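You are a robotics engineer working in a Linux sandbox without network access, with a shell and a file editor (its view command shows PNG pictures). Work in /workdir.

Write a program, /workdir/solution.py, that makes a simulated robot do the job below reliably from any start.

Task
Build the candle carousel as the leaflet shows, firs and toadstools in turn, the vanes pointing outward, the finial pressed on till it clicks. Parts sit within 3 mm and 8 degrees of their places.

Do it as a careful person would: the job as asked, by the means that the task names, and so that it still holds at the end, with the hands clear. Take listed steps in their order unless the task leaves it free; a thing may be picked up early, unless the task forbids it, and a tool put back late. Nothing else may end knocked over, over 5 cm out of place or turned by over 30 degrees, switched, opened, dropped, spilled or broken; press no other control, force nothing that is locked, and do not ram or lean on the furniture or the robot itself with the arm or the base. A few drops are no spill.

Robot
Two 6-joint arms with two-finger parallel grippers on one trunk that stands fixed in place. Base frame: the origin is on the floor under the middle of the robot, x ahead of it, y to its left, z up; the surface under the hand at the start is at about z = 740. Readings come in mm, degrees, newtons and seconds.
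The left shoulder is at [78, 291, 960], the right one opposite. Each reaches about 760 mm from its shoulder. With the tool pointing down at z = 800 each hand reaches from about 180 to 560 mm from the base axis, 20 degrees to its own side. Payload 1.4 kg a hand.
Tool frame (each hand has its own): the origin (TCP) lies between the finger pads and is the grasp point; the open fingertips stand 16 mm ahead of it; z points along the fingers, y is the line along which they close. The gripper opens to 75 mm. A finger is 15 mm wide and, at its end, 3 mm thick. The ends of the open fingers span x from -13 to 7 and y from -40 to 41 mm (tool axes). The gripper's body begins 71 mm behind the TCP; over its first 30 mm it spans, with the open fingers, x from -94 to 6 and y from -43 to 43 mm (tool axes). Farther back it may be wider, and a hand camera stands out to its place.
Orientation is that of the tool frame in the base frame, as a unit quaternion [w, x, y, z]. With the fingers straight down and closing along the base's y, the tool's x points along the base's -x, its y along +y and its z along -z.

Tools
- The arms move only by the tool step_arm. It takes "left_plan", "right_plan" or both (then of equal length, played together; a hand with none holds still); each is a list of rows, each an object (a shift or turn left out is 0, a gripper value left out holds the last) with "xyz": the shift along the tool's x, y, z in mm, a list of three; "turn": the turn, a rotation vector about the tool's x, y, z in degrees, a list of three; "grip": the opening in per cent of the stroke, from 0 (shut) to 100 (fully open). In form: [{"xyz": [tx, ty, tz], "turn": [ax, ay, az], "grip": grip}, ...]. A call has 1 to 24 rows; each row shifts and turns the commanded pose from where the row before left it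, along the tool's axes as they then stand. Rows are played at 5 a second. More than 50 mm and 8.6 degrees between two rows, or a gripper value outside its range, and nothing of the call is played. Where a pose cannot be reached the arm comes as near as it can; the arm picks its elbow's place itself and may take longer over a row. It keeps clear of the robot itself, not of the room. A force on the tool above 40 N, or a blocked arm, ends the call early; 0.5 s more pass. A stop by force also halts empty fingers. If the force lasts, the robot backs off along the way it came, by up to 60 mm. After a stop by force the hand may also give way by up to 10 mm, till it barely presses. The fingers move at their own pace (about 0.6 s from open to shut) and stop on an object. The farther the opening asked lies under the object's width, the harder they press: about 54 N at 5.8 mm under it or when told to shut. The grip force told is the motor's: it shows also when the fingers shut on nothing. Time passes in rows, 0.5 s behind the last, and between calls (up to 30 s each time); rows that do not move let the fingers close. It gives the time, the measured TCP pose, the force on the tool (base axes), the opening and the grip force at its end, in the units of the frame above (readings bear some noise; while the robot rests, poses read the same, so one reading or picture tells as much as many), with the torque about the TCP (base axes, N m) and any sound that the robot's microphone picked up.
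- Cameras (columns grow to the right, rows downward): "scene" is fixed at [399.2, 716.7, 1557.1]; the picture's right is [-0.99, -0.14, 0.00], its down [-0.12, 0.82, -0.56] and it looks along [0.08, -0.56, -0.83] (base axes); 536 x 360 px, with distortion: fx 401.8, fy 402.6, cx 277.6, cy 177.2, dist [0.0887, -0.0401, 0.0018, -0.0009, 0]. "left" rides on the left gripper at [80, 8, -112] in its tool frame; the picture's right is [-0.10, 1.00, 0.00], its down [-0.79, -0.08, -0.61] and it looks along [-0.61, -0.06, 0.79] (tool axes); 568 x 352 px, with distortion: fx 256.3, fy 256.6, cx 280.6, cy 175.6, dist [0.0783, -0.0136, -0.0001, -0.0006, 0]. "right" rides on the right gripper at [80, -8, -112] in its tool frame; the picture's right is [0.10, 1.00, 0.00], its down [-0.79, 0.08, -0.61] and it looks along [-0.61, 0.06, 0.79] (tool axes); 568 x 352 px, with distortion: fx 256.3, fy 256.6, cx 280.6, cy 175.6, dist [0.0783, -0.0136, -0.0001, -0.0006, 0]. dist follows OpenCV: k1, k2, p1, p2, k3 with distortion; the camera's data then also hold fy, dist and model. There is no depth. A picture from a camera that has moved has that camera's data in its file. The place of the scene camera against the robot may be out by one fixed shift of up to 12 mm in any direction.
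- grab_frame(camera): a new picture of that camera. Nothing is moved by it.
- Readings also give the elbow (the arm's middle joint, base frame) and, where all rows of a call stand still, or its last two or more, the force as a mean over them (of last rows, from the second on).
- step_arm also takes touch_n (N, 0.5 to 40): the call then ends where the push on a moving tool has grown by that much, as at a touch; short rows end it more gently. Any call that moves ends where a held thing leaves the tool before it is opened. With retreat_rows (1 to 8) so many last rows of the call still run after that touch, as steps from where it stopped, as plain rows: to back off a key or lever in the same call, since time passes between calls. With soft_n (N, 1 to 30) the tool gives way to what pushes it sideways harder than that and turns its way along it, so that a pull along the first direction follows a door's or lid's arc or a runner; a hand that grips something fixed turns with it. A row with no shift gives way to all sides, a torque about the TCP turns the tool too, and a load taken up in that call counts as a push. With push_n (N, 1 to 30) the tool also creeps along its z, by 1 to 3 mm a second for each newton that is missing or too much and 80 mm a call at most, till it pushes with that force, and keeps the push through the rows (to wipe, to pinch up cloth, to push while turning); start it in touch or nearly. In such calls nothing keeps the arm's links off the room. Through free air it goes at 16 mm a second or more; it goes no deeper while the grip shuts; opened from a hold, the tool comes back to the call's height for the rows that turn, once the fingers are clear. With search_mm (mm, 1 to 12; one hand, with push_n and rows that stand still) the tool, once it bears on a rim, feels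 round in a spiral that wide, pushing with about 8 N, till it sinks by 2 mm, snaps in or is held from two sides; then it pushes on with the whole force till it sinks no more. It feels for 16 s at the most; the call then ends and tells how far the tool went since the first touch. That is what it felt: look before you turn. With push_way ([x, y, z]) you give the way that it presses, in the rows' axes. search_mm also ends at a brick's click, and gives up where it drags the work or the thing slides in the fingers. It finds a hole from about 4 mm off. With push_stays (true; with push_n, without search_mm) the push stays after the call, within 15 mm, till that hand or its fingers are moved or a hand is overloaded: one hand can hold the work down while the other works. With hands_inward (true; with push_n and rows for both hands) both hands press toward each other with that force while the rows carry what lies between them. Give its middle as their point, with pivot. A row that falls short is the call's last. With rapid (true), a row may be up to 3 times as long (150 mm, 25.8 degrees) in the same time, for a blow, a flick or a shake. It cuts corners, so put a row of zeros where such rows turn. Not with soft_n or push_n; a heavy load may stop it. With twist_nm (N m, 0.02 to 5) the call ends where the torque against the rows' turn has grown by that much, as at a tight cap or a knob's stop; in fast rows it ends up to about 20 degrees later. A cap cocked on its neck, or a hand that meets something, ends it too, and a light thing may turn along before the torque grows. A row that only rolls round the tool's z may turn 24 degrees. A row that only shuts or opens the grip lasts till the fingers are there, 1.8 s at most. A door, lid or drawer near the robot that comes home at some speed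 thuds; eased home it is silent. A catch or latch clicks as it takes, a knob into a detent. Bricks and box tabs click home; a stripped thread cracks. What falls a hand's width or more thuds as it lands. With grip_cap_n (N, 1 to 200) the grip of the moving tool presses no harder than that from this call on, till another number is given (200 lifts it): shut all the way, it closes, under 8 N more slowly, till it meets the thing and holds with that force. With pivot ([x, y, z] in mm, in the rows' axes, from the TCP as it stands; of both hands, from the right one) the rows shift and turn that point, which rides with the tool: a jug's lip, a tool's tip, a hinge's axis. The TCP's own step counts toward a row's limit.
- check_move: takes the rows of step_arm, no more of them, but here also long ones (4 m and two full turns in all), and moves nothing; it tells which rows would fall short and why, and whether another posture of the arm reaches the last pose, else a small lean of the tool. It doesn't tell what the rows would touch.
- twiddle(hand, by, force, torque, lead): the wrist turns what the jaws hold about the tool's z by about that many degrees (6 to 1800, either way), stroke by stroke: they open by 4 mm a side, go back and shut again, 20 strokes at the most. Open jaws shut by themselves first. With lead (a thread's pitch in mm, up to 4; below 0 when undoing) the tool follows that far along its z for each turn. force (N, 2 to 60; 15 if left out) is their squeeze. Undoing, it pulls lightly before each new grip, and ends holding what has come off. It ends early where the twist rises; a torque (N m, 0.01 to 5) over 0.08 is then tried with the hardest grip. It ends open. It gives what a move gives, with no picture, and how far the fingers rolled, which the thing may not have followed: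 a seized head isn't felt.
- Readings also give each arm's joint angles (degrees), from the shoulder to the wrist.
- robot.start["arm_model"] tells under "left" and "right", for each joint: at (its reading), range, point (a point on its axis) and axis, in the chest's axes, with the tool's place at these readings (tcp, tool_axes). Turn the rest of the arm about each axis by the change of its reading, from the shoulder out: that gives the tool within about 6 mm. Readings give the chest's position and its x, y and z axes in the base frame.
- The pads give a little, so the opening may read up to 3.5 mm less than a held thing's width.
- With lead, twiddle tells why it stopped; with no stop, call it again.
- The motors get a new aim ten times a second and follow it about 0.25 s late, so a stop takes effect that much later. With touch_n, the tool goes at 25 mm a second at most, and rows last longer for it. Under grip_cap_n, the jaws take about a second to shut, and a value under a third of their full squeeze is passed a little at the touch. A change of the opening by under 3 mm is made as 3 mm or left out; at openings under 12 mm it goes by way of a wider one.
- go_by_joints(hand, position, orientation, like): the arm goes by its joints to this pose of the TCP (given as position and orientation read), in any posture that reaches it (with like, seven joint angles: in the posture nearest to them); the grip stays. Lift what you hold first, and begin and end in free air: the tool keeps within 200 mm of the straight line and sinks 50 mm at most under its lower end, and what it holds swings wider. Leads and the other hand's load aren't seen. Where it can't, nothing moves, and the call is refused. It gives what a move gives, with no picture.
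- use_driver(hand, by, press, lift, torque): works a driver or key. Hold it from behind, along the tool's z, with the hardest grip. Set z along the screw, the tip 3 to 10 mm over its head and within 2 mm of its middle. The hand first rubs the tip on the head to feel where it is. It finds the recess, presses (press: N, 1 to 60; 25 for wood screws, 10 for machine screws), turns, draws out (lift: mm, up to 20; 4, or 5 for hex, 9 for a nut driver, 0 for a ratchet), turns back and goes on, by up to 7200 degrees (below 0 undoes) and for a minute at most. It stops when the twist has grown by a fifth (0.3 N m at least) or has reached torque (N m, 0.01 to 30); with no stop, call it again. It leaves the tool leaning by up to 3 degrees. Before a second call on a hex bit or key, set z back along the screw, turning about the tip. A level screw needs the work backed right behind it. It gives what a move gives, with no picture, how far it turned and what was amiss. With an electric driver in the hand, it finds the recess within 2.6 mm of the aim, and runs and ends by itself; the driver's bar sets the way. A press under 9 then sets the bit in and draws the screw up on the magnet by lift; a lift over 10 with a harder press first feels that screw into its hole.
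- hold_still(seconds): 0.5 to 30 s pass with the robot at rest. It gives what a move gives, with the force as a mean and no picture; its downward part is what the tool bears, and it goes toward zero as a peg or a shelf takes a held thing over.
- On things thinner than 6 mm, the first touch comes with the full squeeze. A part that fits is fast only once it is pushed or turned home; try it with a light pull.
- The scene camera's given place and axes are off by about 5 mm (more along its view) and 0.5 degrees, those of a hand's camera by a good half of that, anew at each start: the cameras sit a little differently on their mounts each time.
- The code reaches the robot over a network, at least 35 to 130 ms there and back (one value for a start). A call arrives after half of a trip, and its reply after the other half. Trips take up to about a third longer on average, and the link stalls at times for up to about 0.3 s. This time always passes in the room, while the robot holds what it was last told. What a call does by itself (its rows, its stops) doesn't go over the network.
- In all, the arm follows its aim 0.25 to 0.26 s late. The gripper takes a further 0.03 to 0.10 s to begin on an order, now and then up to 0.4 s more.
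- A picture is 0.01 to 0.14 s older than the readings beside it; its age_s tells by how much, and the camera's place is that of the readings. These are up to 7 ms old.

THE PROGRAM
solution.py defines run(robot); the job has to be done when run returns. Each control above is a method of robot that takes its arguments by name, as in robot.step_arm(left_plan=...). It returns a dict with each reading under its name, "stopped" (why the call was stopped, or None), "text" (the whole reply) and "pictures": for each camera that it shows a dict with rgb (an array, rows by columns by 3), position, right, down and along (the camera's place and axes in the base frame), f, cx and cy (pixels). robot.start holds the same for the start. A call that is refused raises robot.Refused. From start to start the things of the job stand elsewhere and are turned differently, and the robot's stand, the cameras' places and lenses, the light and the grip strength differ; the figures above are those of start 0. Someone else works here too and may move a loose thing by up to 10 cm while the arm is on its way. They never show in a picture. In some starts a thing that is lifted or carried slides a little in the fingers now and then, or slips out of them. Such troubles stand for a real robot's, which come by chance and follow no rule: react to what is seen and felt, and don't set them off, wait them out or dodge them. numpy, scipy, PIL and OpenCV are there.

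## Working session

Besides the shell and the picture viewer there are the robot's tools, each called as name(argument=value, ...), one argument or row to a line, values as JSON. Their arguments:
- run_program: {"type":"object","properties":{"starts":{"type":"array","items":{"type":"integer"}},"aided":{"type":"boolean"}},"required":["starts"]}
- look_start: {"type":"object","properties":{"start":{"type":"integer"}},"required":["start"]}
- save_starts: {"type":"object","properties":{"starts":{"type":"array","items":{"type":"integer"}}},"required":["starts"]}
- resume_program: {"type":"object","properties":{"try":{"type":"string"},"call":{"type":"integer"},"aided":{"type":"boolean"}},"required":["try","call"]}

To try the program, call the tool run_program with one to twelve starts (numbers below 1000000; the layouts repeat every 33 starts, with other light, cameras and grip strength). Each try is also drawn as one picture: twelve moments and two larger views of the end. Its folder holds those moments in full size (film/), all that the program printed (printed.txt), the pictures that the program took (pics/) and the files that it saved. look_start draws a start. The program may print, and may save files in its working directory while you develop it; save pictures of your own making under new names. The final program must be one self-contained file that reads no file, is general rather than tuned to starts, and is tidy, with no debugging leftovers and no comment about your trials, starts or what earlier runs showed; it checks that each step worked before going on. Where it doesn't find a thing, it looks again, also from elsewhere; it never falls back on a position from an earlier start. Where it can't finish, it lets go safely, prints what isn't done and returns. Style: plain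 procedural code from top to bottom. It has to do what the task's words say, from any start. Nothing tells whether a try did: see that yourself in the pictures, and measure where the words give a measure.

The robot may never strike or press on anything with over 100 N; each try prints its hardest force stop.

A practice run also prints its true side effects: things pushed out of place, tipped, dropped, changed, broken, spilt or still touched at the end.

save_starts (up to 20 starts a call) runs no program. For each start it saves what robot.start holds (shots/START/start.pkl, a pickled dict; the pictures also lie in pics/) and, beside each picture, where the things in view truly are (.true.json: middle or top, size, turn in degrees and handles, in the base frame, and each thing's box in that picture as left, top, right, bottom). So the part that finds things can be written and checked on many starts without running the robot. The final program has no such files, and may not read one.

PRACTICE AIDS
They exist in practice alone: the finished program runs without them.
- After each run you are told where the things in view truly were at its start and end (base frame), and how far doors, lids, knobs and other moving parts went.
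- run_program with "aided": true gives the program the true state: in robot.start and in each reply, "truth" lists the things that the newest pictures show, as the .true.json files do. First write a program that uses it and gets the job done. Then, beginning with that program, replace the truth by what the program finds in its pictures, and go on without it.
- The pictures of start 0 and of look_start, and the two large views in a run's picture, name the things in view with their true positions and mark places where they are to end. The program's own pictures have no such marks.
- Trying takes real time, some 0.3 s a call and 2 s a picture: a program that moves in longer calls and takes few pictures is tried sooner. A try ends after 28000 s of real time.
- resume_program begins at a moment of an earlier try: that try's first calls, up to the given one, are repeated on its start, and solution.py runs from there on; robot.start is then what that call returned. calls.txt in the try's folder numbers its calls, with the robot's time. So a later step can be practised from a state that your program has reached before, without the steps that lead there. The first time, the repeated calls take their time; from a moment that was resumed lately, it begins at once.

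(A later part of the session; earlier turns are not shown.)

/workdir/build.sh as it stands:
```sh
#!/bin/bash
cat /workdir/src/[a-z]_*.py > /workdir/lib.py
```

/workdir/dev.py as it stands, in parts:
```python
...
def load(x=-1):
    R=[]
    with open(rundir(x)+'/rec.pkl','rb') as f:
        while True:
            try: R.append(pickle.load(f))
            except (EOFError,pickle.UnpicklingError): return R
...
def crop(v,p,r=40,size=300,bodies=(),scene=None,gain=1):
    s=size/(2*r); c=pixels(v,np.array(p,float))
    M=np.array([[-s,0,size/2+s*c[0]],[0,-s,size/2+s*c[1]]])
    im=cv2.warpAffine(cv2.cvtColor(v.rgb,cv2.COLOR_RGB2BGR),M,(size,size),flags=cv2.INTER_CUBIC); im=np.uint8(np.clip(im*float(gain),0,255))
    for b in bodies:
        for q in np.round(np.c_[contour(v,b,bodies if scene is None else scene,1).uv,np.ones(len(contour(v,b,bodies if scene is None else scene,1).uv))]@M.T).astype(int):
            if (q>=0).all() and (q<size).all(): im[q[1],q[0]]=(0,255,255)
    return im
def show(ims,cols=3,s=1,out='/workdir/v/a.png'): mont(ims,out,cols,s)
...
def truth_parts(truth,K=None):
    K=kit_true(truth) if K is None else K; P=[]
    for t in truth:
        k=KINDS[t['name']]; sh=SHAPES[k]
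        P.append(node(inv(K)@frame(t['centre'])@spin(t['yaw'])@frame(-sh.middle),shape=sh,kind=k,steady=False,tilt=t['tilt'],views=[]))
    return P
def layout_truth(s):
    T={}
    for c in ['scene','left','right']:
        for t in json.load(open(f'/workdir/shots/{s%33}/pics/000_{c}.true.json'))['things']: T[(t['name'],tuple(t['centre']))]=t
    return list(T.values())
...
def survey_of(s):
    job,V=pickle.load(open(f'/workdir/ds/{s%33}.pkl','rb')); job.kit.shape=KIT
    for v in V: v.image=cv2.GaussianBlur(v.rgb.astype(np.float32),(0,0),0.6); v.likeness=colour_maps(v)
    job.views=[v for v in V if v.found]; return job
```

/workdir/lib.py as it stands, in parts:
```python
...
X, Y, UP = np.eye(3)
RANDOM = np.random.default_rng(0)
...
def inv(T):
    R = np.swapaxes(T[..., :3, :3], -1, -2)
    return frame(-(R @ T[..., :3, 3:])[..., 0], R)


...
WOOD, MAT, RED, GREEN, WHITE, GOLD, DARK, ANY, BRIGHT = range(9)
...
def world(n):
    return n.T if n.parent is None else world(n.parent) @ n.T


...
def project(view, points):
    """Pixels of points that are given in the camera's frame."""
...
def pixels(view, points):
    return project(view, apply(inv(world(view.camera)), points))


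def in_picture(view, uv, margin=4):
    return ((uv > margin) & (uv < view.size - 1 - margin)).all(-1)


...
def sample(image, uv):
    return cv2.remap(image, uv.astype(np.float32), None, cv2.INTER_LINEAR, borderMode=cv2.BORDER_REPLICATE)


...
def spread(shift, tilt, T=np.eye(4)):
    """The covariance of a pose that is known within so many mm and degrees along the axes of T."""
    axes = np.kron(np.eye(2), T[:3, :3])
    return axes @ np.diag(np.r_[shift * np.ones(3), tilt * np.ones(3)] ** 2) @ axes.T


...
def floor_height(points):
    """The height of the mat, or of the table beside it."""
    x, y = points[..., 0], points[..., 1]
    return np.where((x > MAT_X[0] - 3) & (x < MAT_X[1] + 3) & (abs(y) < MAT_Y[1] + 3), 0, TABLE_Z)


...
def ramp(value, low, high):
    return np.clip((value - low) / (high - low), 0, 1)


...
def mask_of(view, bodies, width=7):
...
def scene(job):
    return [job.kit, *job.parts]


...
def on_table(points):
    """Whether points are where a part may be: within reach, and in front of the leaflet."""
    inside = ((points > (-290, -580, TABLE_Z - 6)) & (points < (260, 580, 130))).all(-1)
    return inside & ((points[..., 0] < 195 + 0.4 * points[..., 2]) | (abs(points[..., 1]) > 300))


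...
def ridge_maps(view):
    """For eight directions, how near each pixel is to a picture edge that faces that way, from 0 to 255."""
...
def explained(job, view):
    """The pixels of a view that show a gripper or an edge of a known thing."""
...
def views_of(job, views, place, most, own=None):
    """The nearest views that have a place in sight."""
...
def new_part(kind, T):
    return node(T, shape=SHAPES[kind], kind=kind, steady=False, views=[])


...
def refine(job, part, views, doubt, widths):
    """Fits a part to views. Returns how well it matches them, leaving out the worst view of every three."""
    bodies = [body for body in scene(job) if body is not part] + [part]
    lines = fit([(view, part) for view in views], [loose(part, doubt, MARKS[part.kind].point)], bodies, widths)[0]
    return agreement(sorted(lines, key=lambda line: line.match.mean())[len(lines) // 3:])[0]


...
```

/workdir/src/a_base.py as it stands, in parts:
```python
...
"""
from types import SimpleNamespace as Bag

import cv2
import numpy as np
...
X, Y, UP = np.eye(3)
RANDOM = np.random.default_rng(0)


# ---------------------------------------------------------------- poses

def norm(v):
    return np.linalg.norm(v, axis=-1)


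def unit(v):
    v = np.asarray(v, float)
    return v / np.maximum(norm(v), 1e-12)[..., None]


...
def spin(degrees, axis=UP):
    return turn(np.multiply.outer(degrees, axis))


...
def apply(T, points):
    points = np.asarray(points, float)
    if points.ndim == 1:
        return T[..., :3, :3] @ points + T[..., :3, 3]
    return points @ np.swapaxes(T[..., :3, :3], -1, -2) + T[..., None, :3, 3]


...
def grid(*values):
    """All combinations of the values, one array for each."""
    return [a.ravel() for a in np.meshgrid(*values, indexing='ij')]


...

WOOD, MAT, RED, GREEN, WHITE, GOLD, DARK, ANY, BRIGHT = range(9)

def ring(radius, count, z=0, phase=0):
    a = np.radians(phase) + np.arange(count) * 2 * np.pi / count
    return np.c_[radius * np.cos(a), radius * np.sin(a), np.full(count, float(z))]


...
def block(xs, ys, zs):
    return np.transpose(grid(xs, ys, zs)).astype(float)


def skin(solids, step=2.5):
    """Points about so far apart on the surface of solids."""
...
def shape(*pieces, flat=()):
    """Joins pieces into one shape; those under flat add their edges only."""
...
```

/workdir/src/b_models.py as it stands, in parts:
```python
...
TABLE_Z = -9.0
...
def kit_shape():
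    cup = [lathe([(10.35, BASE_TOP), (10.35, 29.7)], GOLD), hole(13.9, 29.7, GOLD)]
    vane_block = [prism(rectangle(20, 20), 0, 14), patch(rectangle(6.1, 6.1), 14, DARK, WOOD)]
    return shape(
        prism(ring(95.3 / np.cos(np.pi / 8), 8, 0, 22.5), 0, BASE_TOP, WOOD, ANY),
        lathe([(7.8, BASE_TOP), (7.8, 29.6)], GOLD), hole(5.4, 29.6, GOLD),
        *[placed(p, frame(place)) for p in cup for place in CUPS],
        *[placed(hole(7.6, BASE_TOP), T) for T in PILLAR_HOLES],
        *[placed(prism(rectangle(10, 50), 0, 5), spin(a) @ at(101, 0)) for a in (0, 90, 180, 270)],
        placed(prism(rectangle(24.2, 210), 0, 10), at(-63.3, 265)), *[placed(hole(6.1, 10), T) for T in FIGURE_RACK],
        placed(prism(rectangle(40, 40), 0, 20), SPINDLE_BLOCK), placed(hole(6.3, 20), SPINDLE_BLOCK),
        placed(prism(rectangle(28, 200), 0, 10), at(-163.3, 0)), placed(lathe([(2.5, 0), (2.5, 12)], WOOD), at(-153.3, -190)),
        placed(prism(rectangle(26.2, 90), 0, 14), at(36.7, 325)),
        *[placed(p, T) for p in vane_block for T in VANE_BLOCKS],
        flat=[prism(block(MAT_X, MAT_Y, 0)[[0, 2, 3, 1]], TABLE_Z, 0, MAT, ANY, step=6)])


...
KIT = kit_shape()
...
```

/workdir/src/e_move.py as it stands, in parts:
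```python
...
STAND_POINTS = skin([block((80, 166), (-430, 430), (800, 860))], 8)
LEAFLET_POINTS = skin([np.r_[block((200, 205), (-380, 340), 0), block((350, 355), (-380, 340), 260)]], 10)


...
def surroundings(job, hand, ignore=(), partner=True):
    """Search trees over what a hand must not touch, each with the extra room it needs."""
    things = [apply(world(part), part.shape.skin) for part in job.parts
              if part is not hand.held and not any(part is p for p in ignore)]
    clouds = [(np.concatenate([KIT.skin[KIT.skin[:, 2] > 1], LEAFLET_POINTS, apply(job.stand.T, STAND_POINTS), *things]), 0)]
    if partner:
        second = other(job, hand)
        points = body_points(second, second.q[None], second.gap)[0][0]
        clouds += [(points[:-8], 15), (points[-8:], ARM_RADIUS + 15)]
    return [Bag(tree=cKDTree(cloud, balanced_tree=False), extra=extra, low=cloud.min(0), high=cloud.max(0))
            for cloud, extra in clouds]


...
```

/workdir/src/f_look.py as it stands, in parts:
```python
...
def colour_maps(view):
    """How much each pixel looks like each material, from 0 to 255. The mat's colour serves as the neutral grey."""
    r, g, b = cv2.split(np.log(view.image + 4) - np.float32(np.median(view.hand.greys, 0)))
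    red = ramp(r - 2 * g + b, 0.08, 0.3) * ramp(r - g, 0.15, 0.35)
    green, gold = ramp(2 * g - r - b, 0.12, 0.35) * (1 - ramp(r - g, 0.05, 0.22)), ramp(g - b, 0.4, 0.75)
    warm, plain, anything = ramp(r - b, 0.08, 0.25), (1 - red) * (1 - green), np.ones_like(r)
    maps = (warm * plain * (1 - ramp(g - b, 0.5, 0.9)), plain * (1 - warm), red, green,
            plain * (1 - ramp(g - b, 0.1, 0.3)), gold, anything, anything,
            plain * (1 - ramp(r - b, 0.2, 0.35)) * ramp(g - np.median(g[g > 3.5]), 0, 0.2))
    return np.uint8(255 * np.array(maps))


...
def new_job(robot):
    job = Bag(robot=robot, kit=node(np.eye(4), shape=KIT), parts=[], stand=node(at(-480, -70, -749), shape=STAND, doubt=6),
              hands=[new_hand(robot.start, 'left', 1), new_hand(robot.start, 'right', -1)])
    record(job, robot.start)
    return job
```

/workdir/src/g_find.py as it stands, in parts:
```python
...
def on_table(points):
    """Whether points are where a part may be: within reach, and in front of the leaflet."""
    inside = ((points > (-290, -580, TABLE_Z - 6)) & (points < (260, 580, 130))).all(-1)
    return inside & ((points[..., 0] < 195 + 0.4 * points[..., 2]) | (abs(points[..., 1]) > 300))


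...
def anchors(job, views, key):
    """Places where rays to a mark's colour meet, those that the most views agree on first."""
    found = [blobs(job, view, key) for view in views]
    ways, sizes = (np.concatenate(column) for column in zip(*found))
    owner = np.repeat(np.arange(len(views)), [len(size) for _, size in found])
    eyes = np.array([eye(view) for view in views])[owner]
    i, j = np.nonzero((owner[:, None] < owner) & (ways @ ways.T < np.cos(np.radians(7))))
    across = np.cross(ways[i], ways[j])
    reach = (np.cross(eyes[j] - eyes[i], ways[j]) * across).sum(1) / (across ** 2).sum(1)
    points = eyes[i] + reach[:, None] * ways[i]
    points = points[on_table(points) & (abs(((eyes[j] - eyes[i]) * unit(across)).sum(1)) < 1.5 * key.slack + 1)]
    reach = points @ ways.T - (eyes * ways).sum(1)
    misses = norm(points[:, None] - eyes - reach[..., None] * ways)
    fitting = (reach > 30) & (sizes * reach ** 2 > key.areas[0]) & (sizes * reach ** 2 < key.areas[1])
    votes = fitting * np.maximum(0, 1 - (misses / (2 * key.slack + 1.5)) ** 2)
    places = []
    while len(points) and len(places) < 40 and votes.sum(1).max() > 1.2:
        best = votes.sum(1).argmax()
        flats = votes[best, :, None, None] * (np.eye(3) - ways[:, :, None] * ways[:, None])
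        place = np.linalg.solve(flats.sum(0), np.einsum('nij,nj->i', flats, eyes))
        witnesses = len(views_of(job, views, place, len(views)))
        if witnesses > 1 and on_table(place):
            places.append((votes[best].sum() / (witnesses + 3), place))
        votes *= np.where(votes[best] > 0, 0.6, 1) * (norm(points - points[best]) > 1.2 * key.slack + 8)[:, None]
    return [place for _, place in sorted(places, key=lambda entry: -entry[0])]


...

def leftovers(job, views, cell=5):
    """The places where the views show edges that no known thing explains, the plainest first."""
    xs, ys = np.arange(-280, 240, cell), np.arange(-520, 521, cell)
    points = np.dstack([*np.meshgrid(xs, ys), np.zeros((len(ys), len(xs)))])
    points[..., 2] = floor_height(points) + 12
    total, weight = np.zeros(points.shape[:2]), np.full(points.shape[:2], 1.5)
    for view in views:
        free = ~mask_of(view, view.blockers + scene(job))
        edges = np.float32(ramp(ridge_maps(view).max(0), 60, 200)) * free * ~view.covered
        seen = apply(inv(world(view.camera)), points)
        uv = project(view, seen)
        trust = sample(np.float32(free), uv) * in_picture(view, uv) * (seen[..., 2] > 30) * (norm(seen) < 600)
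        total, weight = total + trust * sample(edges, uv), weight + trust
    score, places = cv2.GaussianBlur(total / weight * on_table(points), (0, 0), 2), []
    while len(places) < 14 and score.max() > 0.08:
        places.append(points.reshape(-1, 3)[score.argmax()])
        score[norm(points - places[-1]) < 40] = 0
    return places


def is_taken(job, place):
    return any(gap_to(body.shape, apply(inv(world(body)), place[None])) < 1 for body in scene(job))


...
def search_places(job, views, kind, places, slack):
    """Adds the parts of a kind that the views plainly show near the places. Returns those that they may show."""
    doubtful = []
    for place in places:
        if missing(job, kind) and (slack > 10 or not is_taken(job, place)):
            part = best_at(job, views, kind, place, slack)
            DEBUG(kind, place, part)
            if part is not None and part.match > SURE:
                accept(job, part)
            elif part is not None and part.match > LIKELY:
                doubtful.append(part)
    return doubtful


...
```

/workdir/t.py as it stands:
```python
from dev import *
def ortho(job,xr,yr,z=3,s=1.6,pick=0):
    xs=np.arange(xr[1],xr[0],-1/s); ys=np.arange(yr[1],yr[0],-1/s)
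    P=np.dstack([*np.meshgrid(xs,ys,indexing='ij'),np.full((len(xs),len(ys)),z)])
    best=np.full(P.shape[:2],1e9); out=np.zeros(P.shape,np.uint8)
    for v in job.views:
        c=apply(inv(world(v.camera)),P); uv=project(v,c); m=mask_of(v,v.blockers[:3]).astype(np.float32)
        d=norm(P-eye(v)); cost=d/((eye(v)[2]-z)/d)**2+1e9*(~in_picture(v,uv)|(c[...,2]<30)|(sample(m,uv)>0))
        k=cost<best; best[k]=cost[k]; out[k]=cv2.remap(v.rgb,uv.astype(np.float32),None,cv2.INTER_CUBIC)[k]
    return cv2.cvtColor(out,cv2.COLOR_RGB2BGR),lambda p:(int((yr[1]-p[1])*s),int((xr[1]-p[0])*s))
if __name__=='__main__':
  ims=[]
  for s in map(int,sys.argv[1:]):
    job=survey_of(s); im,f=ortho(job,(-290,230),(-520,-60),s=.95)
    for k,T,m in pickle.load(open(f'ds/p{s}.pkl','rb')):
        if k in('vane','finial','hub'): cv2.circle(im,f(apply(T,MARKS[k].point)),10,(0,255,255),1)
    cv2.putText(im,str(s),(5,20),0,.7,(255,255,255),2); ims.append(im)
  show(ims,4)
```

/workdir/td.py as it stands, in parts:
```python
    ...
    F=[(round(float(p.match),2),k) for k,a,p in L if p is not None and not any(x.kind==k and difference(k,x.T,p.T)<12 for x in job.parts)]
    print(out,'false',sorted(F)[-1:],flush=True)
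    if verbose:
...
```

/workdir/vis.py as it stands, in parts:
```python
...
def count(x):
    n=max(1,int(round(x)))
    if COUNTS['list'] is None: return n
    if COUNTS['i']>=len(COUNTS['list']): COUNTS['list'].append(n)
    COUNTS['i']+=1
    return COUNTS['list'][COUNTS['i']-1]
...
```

View /workdir/v/a.png

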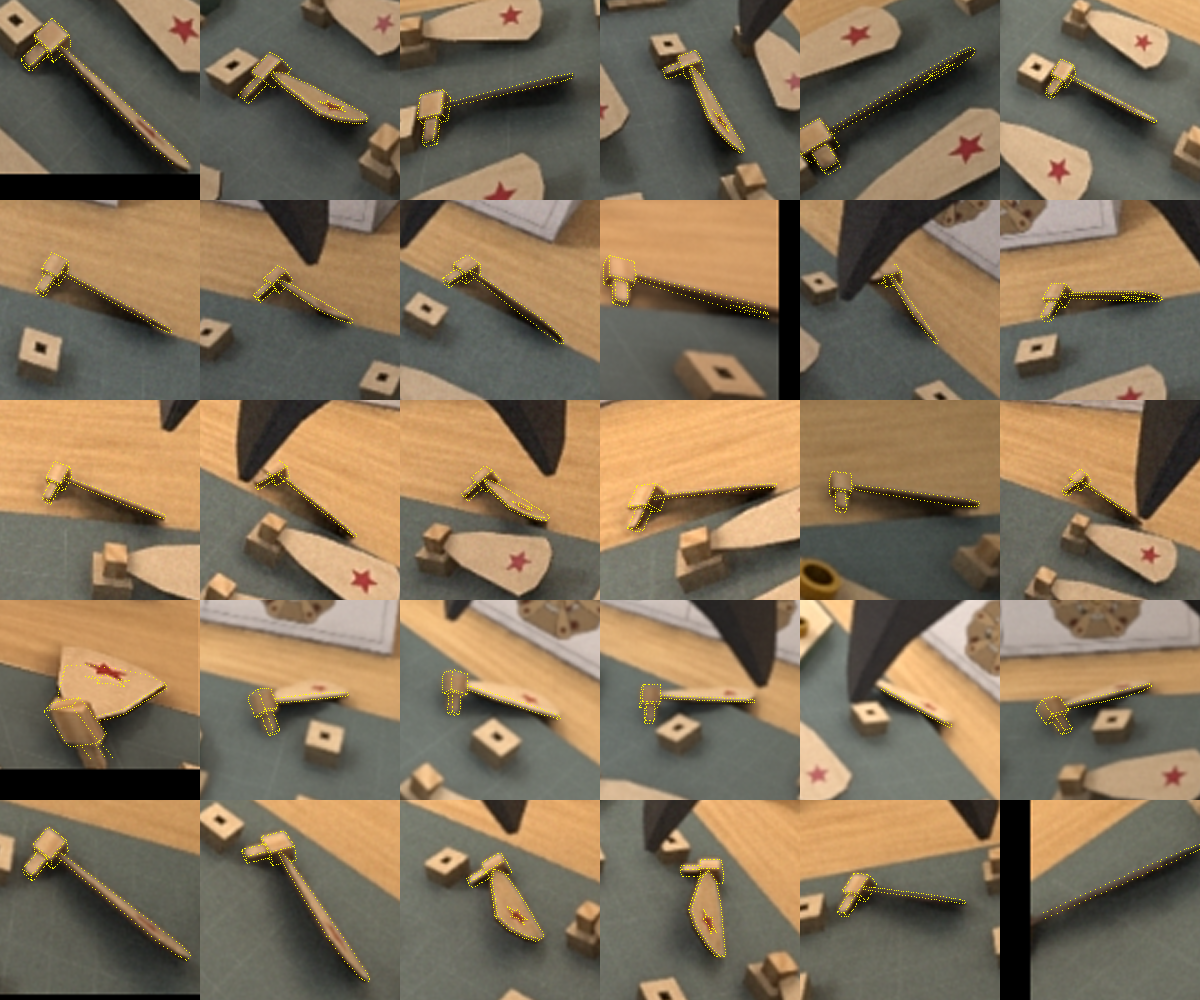

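```bash
cd /workdir; export OMP_NUM_THREADS=1 OPENBLAS_NUM_THREADS=1; cat > t2.py <<'E'
from t import *
def lmap(job,views,cell=4,mode=0):
    xs, ys = np.arange(-280, 240, cell), np.arange(-520, 521, cell)
    points = np.dstack([*np.meshgrid(xs, ys), np.zeros((len(ys), len(xs)))])
    points[..., 2] = floor_height(points) + 8
    total, weight = np.zeros(points.shape[:2]), np.full(points.shape[:2], 1.0)
    for view in views:
        free = ~mask_of(view, view.blockers + scene(job),5)&~view.covered
        edges = np.float32(ramp(ridge_maps(view).max(0), *((60, 200),(120,230))[mode])) * free
        seen = apply(inv(world(view.camera)), points)
        uv = project(view, seen)
        trust = sample(np.float32(free), uv) * in_picture(view, uv) * (seen[..., 2] > 30) * (norm(seen) < 500)
        total, weight = total + trust * sample(edges, uv), weight + trust
    return cv2.GaussianBlur(total / weight * on_table(points), (0, 0), 1)
ims=[]
for s,c in ((14,(6,-217,10)),(18,(125,-195,1)),(8,(108,-143,2))):
    job=survey_of(s); c=np.array(c,float)
    job.parts=[new_part(k,T) for k,T,m in pickle.load(open(f'ds/p{s}.pkl','rb')) if m>.57 or k!='vane']
    for v in job.views: v.covered=explained(job,v)
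    for mode in (0,1):
        m=lmap(job,job.views,mode=mode).T[::-1,::-1]; ims.append(cv2.resize(cv2.applyColorMap(np.uint8(np.clip(m*400,0,255)),cv2.COLORMAP_INFERNO),None,fx=2,fy=2))
show(ims,2)
E
python3 t2.py
```

```text
(no output)
```

View /workdir/v/a.png

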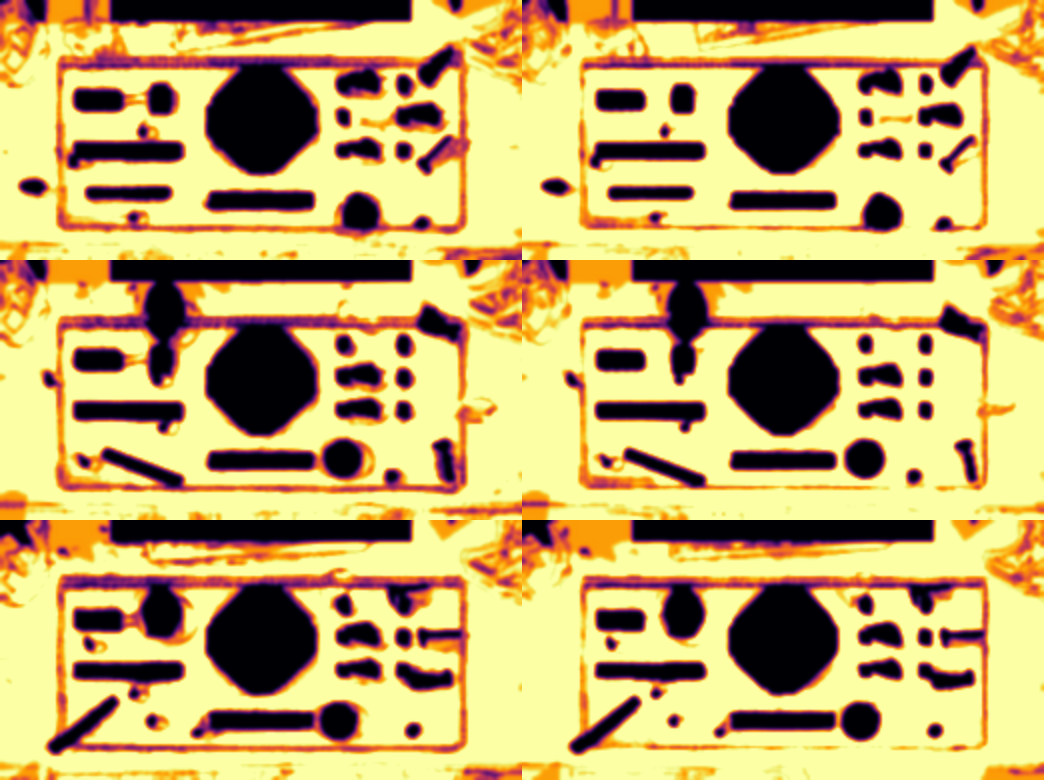

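```bash
cd /workdir; export OMP_NUM_THREADS=1 OPENBLAS_NUM_THREADS=1; sed -i 's/np.float32(ramp(ridge_maps(view).max(0), \*((60, 200),(120,230))\[mode\]))/ramp(np.float32(ridge_maps(view).max(0)), *((20, 100),(50,150))[mode])/' t2.py; python3 t2.py
```

```text
(no output)
```

View /workdir/v/a.png

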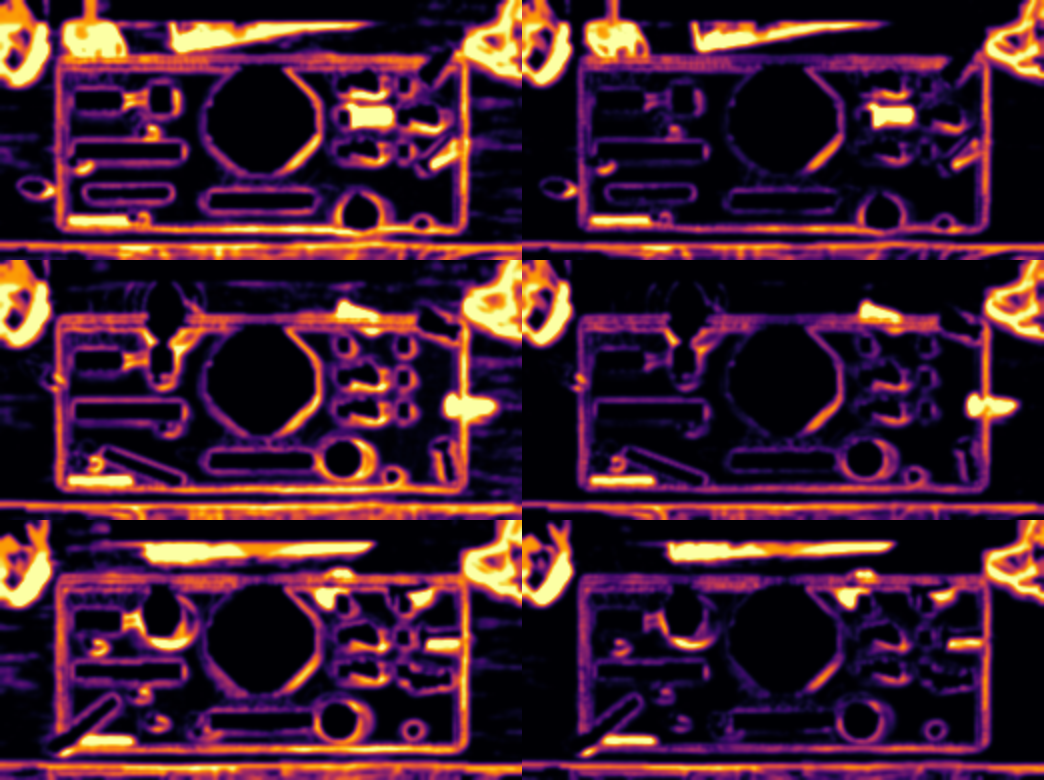

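```bash
cd /workdir; export OMP_NUM_THREADS=1 OPENBLAS_NUM_THREADS=1; cat > t2.py <<'E'
from t import *
ims=[]
for s in range(0,33):
    job=survey_of(s); im,f=ortho(job,(100,420),(-450,450),s=.3,z=-9)
    for x in (150,200): cv2.line(im,f((x,-450)),f((x,450)),(0,255,255),1)
    cv2.putText(im,str(s),(5,20),0,.6,(255,255,255),2); ims.append(im)
ims+=[cv2.resize(cv2.imread(f'shots/{s}/pics/000_scene.png')[100:,60:],None,fx=.55,fy=.55)[-96:] for s in (14,8,25)]
show(ims,6)
E
python3 t2.py
```

```text
(no output)
```

View /workdir/v/a.png

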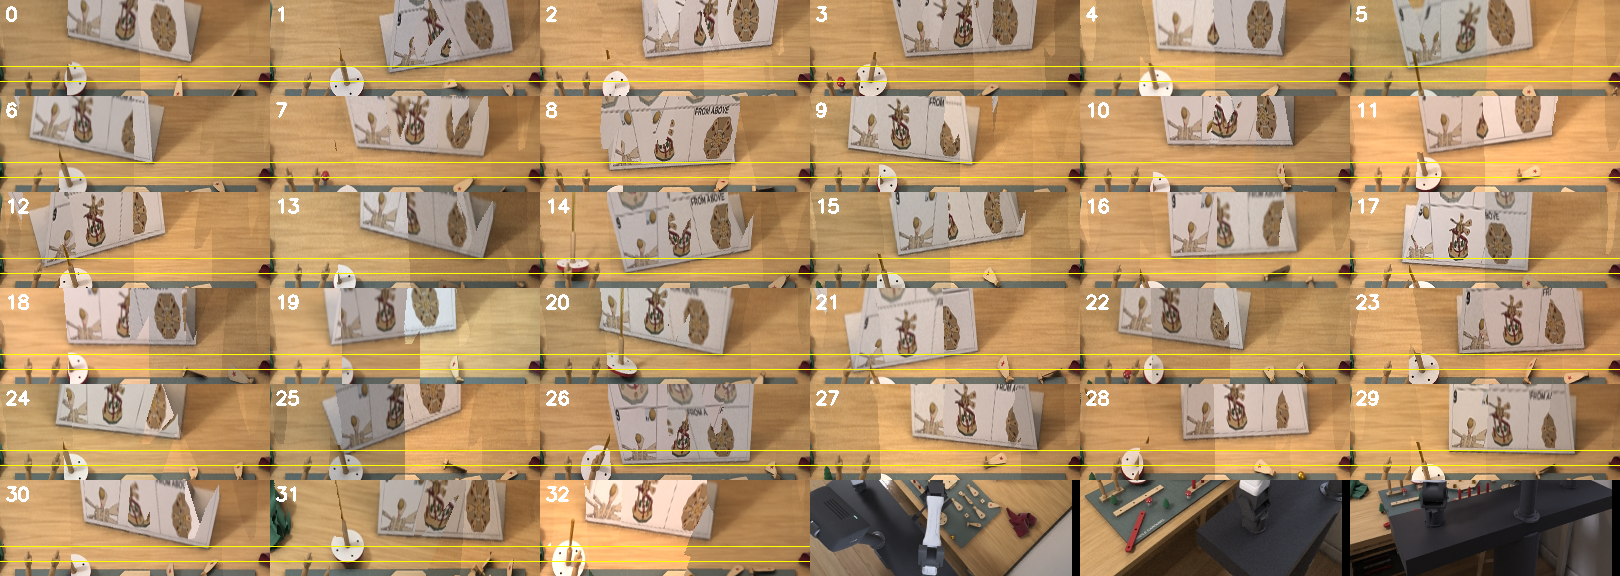

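View /workdir/shots/14/pics/000_scene.png

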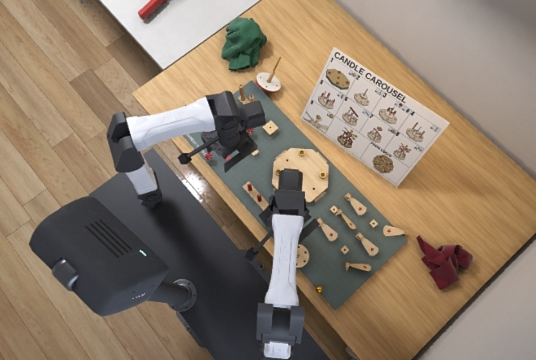

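```bash
cd /workdir; export OMP_NUM_THREADS=1 OPENBLAS_NUM_THREADS=1; python3 - <<'E'
def sub(f,a,b,n=1):
    s=open(f).read(); assert a in s,(f,a); open(f,'w').write(s.replace(a,b))
s=open('src/g_find.py').read()
a=s.index('def leftovers'); b=s.index('def is_taken')
s=s[:a]+'''def ground_map(job, views, points, value):
    """The mean of a value that the views' pixels have at points, where no known thing is in the way."""
    total, weight = np.zeros(points.shape[:2]), np.full(points.shape[:2], 0.5)
    for view in views:
        seen = apply(inv(world(view.camera)), points)
        uv = project(view, seen)
        free = np.float32(~mask_of(view, view.blockers + scene(job), 5) & ~view.covered)
        trust = sample(free, uv) * in_picture(view, uv) * (seen[..., 2] > 30) / (1 + (norm(seen) / 500) ** 8)
        total, weight = total + trust * sample(np.float32(value(view)), uv), weight + trust
    return total / weight


def ground_points(xs, ys, height):
    points = np.dstack([*np.meshgrid(xs, ys), np.zeros((len(ys), len(xs)))])
    return points + (floor_height(points) + height)[..., None] * UP


def leftovers(job, views):
    """The places where the views show edges that no known thing explains, the plainest first."""
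    points = ground_points(np.arange(-260, 220, 4), np.arange(-520, 521, 4), 8)
    score = ground_map(job, views, points, lambda view: ramp(1.0 * ridge_maps(view).max(0), 50, 150))
    clear = job.leaflet.query(points)[0] > 20
    score, places = cv2.GaussianBlur(score * clear * on_table(points), (0, 0), 2.5), []
    while len(places) < 16 and score.max() > 0.1:
        places.append(points.reshape(-1, 3)[score.argmax()])
        score[norm(points - places[-1]) < 45] = 0
    return places


def find_leaflet(job, views):
    """Finds the foot of the leaflet, where the bare table ends, and puts its leaning face on that."""
    points = ground_points(np.arange(135, 360, 3), np.arange(-390, 391, 10), 0)
    pale = ground_map(job, views, points, lambda view: view.likeness[MAT] / 255) > 0.5
    feet = points[np.arange(len(points)), pale.argmax(1)][pale.any(1)]
    if len(feet) > 10:
        pairs = feet[RANDOM.integers(len(feet), size=(200, 2))]
        ways = unit(pairs[:, 1] - pairs[:, 0] + 1e-3 * Y)
        on_line = norm(np.cross(feet - pairs[:, :1], ways[:, None])) < 5
        feet, back = feet[on_line[on_line.sum(1).argmax()]], np.cross(ways[on_line.sum(1).argmax()], UP)
        ends = feet.mean(0) + np.outer((-1, 1), unit(feet[-1] - feet[0])) * max(230, 430 - norm(feet[-1] - feet[0]) / 2)
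        job.leaflet = leaflet_on(ends, back * np.sign(back[0]))
        job.feet=feet


'''+s[b:]
open('src/g_find.py','w').write(s)
sub('src/e_move.py','''LEAFLET_POINTS = skin([np.r_[block((200, 205), (-380, 340), 0), block((350, 355), (-380, 340), 260)]], 10)
''','''

def leaflet_on(ends, back):
    """A search tree over the face of the leaflet, from the two ends of its foot and the way it leans."""
    along, up = grid(np.linspace(0, 1, 80), np.arange(0, 300, 6))
    return cKDTree(ends[0] + np.outer(along, ends[1] - ends[0]) + np.outer(up, UP + 0.25 * back))
''')
sub('src/e_move.py','LEAFLET_POINTS,','job.leaflet.data,')
sub('src/f_look.py',"              hands=[new_hand","              leaflet=leaflet_on(block(170, (-380, 380), TABLE_Z), X),\n              hands=[new_hand")
sub('src/b_models.py',"TABLE_Z, 0, MAT, ANY, step=6)","TABLE_Z, 0, MAT, ANY, step=4)")
sub('src/g_find.py','''    return inside & ((points[..., 0] < 195 + 0.4 * points[..., 2]) | (abs(points[..., 1]) > 300))''','''    return inside''')
sub('src/g_find.py','''    """Whether points are where a part may be: within reach, and in front of the leaflet."""
    inside = ((points > (-290, -580, TABLE_Z - 6)) & (points < (260, 580, 130))).all(-1)
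    return inside''','''    """Whether points are where a part may be."""
    return ((points > (-290, -560, TABLE_Z - 6)) & (points < (220, 560, 130))).all(-1)''')
sub('src/g_find.py','''        if witnesses > 1 and on_table(place):''','''        if witnesses > 1 and on_table(place) and job.leaflet.query(place)[0] > 12:''')
sub('src/g_find.py','''    doubtful = []
    for by_mark''','''    doubtful = []
    for view in views:
        view.covered = explained(job, view)
    find_leaflet(job, views)
    for by_mark''')
sub('dev.py',"job.kit.shape=KIT\n","job.kit.shape=KIT; job.leaflet=leaflet_on(block(170, (-380, 380), TABLE_Z), X)\n")
E
./build.sh; cat > t2.py <<'E'
from t import *
for s in (8,14,1,25,17,5,19,32,10):
    job=survey_of(s); job.parts=[new_part(k,T) for k,T,m in pickle.load(open(f'ds/p{s}.pkl','rb'))]
    for v in job.views: v.covered=explained(job,v)
    job.feet=None; find_leaflet(job,job.views); f=job.feet
    if f is None: print(s,None); continue
    back=np.cross(unit(f[-1]-f[0]),UP); back*=np.sign(back[0]); out=[]
    for sl in np.arange(.1,.7,.05):
        a,u=np.meshgrid(np.linspace(.1,.9,150),np.arange(20,120,2.)); P=f[0]+a[...,None]*(f[-1]-f[0])+u[...,None]*(UP+sl*back); I=[]
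        for v in job.views:
            c=apply(inv(world(v.camera)),P); uv=project(v,c); ok=in_picture(v,uv)&(c[...,2]>30)&(sample(np.float32(mask_of(v,v.blockers[:3]+job.parts)),uv)==0)
            g=np.log(sample(v.image,uv)[...,2]+4); I.append(np.where(ok,g-np.median(g[ok]) if ok.any() else 0,np.nan))
        out.append(np.nanmean(np.nanvar(I,0)))
    print(s,f[0],f[-1],round(norm(f[-1]-f[0])),round(.1+.05*np.argmin(out),2))
E
python3 t2.py 2>&1 | grep -v -e Warn -e nanvar
```

```text
8 [ 207. -190.   -9.] [180. 210.  -9.] 401 0.4
14 [ 234. -230.   -9.] [159. 160.  -9.] 397 0.35
1 None
25 [195. 210.  -9.] [297. 250.  -9.] 110 0.1
17 [ 165. -130.   -9.] [192. 270.  -9.] 401 0.4
5 [261. -90.  -9.] [198. 250.  -9.] 346 0.35
19 [ 294. -150.   -9.] [240. 240.  -9.] 394 0.35
32 [ 234. -100.   -9.] [291. 290.  -9.] 394 0.3
10 None
```

```bash
cd /workdir; export OMP_NUM_THREADS=1 OPENBLAS_NUM_THREADS=1; cat > t2.py <<'E'
from t import *
for s in (8,14,1,25,10,32,2,7,20,31):
    job=survey_of(s); job.parts=[new_part(k,T) for k,T,m in pickle.load(open(f'ds/p{s}.pkl','rb'))]
    for v in job.views: v.covered=explained(job,v)
    def rb(view):
        r, g, b = cv2.split(np.log(view.image + 4) - np.float32(np.median(view.hand.greys, 0))); return r-b
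    P=ground_points(np.arange(135,360,3),np.arange(-300,300,10),0); m=ground_map(job,job.views,P,rb)
    tt=[p for p in truth_parts(layout_truth(s)) if p.kind=='turntable'][0]; c=apply(tt.T,tt.shape.middle)-41*UP*(tt.tilt<5)
    vals=[[round(float(np.median(x)),2) for x in (sample(rb(v),pixels(v,c+ring(25,12))[None]),sample(v.likeness[BRIGHT],pixels(v,c+ring(25,12))[None]))] for v in views_of(job,job.views,c,5,[p for p in job.parts if p.kind=='turntable'][0] if s!=14 else None)]
    print(s,np.percentile(m,[3,15,30,60,90]),vals)
E
python3 t2.py 2>&1 | grep -v -e Warn -e nanvar
```

```text
8 [0.06 0.1  0.14 0.4  0.58] [[0.15, 255.0], [0.11, 255.0], [0.1, 255.0], [0.11, 255.0], [0.11, 255.0]]
14 [0.06 0.1  0.15 0.43 0.58] [[0.6, 0.0], [0.6, 0.0], [0.62, 0.0], [0.61, 0.0], [0.6, 0.0]]
1 [0.07 0.11 0.16 0.44 0.58] [[0.13, 255.0], [0.14, 255.0], [0.13, 255.0], [0.13, 255.0], [0.13, 255.0]]
25 [0.08 0.12 0.21 0.54 0.59] [[0.12, 255.0], [0.14, 255.0], [0.12, 255.0], [0.12, 255.0], [0.2, 127.5]]
10 [0.1  0.14 0.26 0.53 0.58] [[0.12, 255.0], [0.15, 255.0], [0.12, 255.0], [0.12, 255.0], [0.12, 255.0]]
32 [0.08 0.12 0.25 0.5  0.58] [[0.05, 225.0], [-0.06, 255.0], [0.28, 0.0], [0.06, 243.0], [0.45, 0.0]]
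2 [0.09 0.15 0.26 0.53 0.58] [[0.13, 255.0], [0.04, 255.0], [0.01, 255.0], [0.0, 255.0], [0.05, 255.0]]
7 [0.09 0.12 0.19 0.51 0.57] [[0.09, 255.0], [0.15, 196.5], [0.08, 255.0], [0.09, 255.0], [0.09, 255.0]]
20 [0.09 0.13 0.2  0.52 0.58] [[0.64, 0.0], [0.62, 0.0], [0.44, 27.0], [0.24, 0.0], [0.59, 0.0]]
31 [0.08 0.12 0.19 0.45 0.58] [[0.11, 255.0], [0.11, 255.0], [0.12, 255.0], [0.11, 255.0], [0.08, 255.0]]
```

```bash
cd /workdir; export OMP_NUM_THREADS=1 OPENBLAS_NUM_THREADS=1; python3 - <<'E'
def sub(f,a,b,n=1):
    s=open(f).read(); assert a in s,(f,a); open(f,'w').write(s.replace(a,b))
sub('src/g_find.py',"view.likeness[MAT] / 255) > 0.5","view.likeness[PALE] / 255) > 0.4")
sub('src/a_base.py','ANY, BRIGHT = range(9)','ANY, PALE, BRIGHT = range(10)')
sub('src/f_look.py','''gold, anything, anything,
            plain * (1 - ramp(r - b, 0.2, 0.35)) * ramp(g - np.median(g[g > 3.5]), 0, 0.2))''','''gold, anything, anything, pale, pale * ramp(g - np.median(g[g > 3.5]), 0, 0.2))''')
sub('src/f_look.py','''    maps = (warm''','''    pale = plain * (1 - ramp(r - b, 0.22, 0.38))
    maps = (warm''')
sub('src/e_move.py','UP + 0.25 * back','UP + 0.33 * back')
sub('src/g_find.py',"max(230, 430 - norm(feet[-1] - feet[0]) / 2)","max(210, 420 - norm(feet[-1] - feet[0]) / 2)")
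sub('td.py',"    print(out,","    print(out,'leaf',job.feet[[0,-1],:2].round().tolist() if hasattr(job,'feet') else None,")
E
./build.sh; (python3 td.py $(seq 0 16) > /tmp/a.txt 2>&1 &  python3 td.py $(seq 17 32) > /tmp/b.txt 2>&1; wait); cat /tmp/a.txt /tmp/b.txt | sed 's/\.0\b//g'
```

```text
0: 26s tries 36 missing [] low  leaf [[219, -180], [288, 150]] false [(0.42, 'fir')]
1: 32s tries 37 missing [] low  leaf [[252, -350], [180, 50]] false [(0.52, 'vane')]
2: 11s tries 18 missing [] [toadstool [-190.  351.   20.] d[ 0.7 -2.4  1.4] tilt 0/0] [beam [-123.  411.    0.] d[-0.6  0.2  1.3] tilt 22/33] low  leaf [[273, -310], [234, 100]] false [(0.29, 'toadstool')]
3: 13s tries 17 missing [] low  leaf [[258, -280], [237, 130]] false [(0.25, 'vane')]
4: 12s tries 16 missing [] low  leaf [[240, -220], [255, 120]] false [(0.25, 'vane')]
5: 22s tries 31 missing [] low  leaf [[267, -150], [195, 250]] false [(0.39, 'fir')]
6: 23s tries 32 missing [] low fir0.56 leaf [[201, -50], [282, 350]] false [(0.36, 'fir')]
7: 32s tries 36 missing [] low  leaf [[222, -250], [255, 160]] false [(0.4, 'vane')]
8: 35s tries 38 missing [] low  leaf [[201, -190], [180, 220]] false [(0.46, 'vane')]
9: 30s tries 34 missing [] low vane0.55 leaf [[195, -90], [249, 320]] false [(0.38, 'vane')]
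10: 14s tries 18 missing [] low  leaf [[264, -260], [264, 140]] false [(0.27, 'vane')]
11: 11s tries 14 missing [] low  leaf [[294, -220], [243, 130]] false []
12: 12s tries 17 missing [] low  leaf [[285, -90], [180, 310]] false [(0.28, 'toadstool')]
13: 43s tries 55 missing [] low fir0.54 vane0.54 leaf [[201, -250], [303, 140]] false [(0.42, 'fir')]
14: 25s tries 30 missing [] low  leaf [[231, -240], [156, 160]] false [(0.45, 'vane')]
15: 35s tries 39 missing [] [vane [-230.  -43.    6.] d[ 233.2 -157.4    7.6] tilt 0/109] low vane0.52 leaf [[279, -250], [216, 130]] false [(0.37, 'vane')]
16: 26s tries 28 missing [] low  leaf [[228, -270], [207, 140]] false [(0.36, 'vane')]
17: 11s tries 14 missing [] low  leaf [[162, -130], [192, 280]] false []
18: 30s tries 31 missing [] [vane [ 125. -195.    1.] d[91.5 41.4 -4.9] tilt 61/71] low vane0.54 leaf [[234, -190], [237, 130]] false [(0.54, 'vane')]
19: 35s tries 47 missing [] [turntable [ 98. 207.  75.] d[-77.9 -74.8  -9. ] tilt 29/0] [beam [-148.  265.    4.] d[1.1 0.1 1. ] tilt 18/0] low fir0.56 leaf [[285, -160], [234, 230]] false [(0.35, 'fir')]
20: 30s tries 31 missing [] low vane0.56 vane0.52 leaf [[201, -150], [285, 250]] false [(0.34, 'vane')]
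21: 37s tries 48 missing [] low fir0.56 leaf [[213, -100], [147, 310]] false [(0.5, 'vane')]
22: 19s tries 25 missing [] low  leaf [[222, -90], [276, 320]] false [(0.33, 'vane')]
23: 20s tries 24 missing [] low  leaf [[225, -330], [204, 80]] false [(0.36, 'vane')]
24: 11s tries 14 missing [] low  leaf [[249, -150], [288, 260]] false []
25: 31s tries 34 missing [] [vane [ 132. -163.    1.] d[-0.5 -0.3  0.1] tilt 67/71] low  leaf [[333, -170], [219, 120]] false [(0.47, 'vane')]
26: 18s tries 23 missing [] low  leaf [[168, -240], [156, 170]] false [(0.42, 'vane')]
27: 22s tries 27 missing [] [beam [-148.  265.    4.] d[0.9 0.1 0.2] tilt 8/0] low  leaf [[204, -300], [255, 110]] false [(0.36, 'vane')]
28: 13s tries 17 missing [] low  leaf [[261, -310], [240, 100]] false [(0.3, 'vane')]
29: 31s tries 36 missing [] low  leaf [[195, -300], [201, 120]] false [(0.49, 'vane')]
30: 22s tries 23 missing [] low  leaf [[195, -240], [279, 140]] false [(0.33, 'vane')]
31: 22s tries 23 missing [] low  leaf [[222, -320], [243, 90]] false [(0.51, 'vane')]
32: 33s tries 35 missing [] low vane0.56 leaf [[228, -110], [291, 300]] false [(0.46, 'vane')]
```

```bash
cd /workdir; export OMP_NUM_THREADS=1 OPENBLAS_NUM_THREADS=1; cat > t2.py <<'E'
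from t import *
ims=[]
for s in (19,2):
    job=survey_of(s); job.parts=[new_part(k,T) for k,T,m in pickle.load(open(f'ds/p{s}.pkl','rb'))]
    b=[p for p in job.parts if p.kind=='beam'][0]; c=apply(b.T,(0,0,4.5)); V=views_of(job,job.views,c,6,b)
    f=new_part('beam',at(-148.3,265)@spin(90)); job.parts.remove(b)
    if s==2: f=b
    print(refine(job,f,V,spread(1,.1),(2,1.5)),f.T[:3,3],refine(job,b,V,spread(1,.1),(2,1.5)))
    ims+=[crop(v,apply(f.T,(-50,0,4.5)),40,260,[f]) for v in V]
show(ims,6)
E
python3 t2.py
```

```text
Traceback (most recent call last):
  File "/workdir/t2.py", line 6, in <module>
    f=new_part('beam',at(-148.3,265)@spin(90)); job.parts.remove(b)
                                                ~~~~~~~~~~~~~~~~^^^
ValueError: The truth value of an array with more than one element is ambiguous. Use a.any() or a.all()
```

View /workdir/v/a.png

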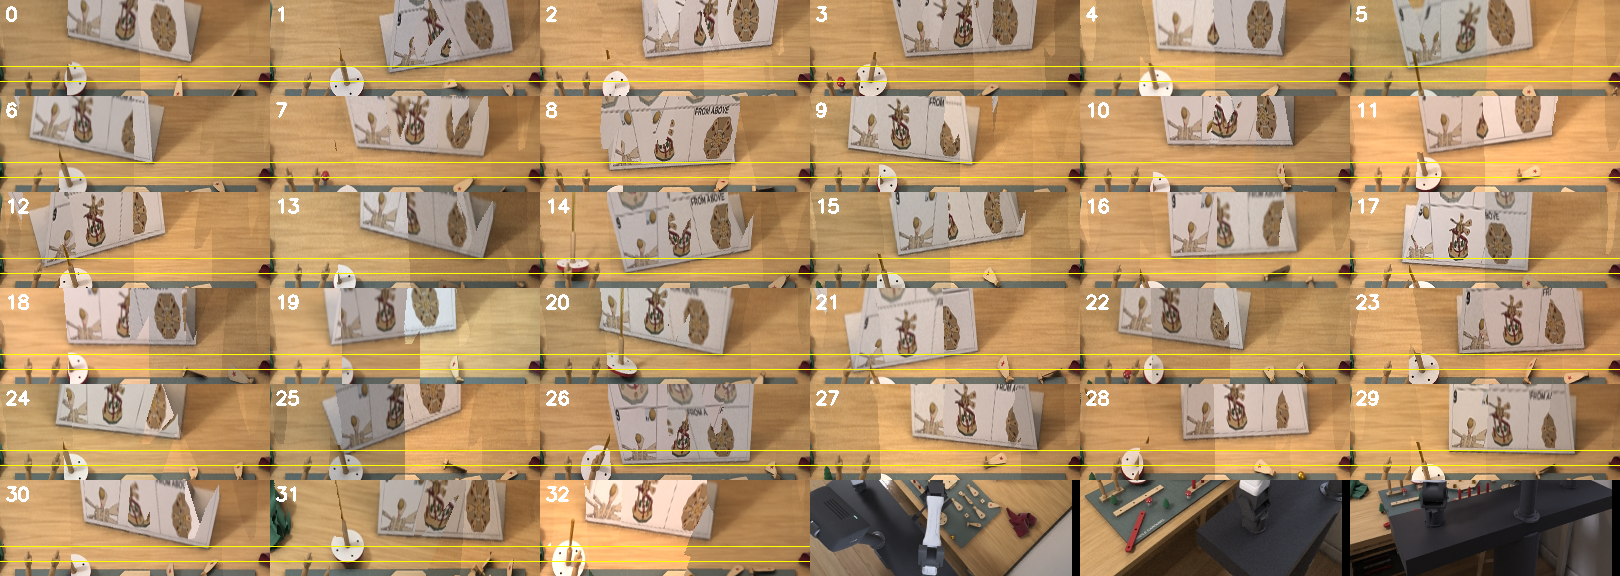

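```bash
cd /workdir; export OMP_NUM_THREADS=1 OPENBLAS_NUM_THREADS=1; python3 - <<'E'
def sub(f,a,b,n=1):
    s=open(f).read(); assert a in s,(f,a); open(f,'w').write(s.replace(a,b))
sub('src/a_base.py','''from types import SimpleNamespace as Bag

''','')
sub('src/a_base.py','''RANDOM = np.random.default_rng(0)
''','''RANDOM = np.random.default_rng(0)


class Bag:
    """A plain record of named values."""

    def __init__(self, **values):
        vars(self).update(values)
''')
E
cat > sub.py <<'E'
def sub(f,a,b):
    f='/workdir/src/'+f if not f.startswith('/') else f
    s=open(f).read(); assert s.count(a)==1,(f,s.count(a),a); open(f,'w').write(s.replace(a,b))
def cut(f,a,b,new):
    f='/workdir/src/'+f if not f.startswith('/') else f
    s=open(f).read(); assert s.count(a)==1,(f,s.count(a),a); i=s.index(a); j=s.index(b,i+1) if b else len(s); open(f,'w').write(s[:i]+new+s[j:])
E
./build.sh; python3 t2.py
```

```text
0.7224142911163536 [-148.03  264.93   -0.15] 0.8489859713697189
0.0 [-123.98  409.53   -2.86] 0.0
```

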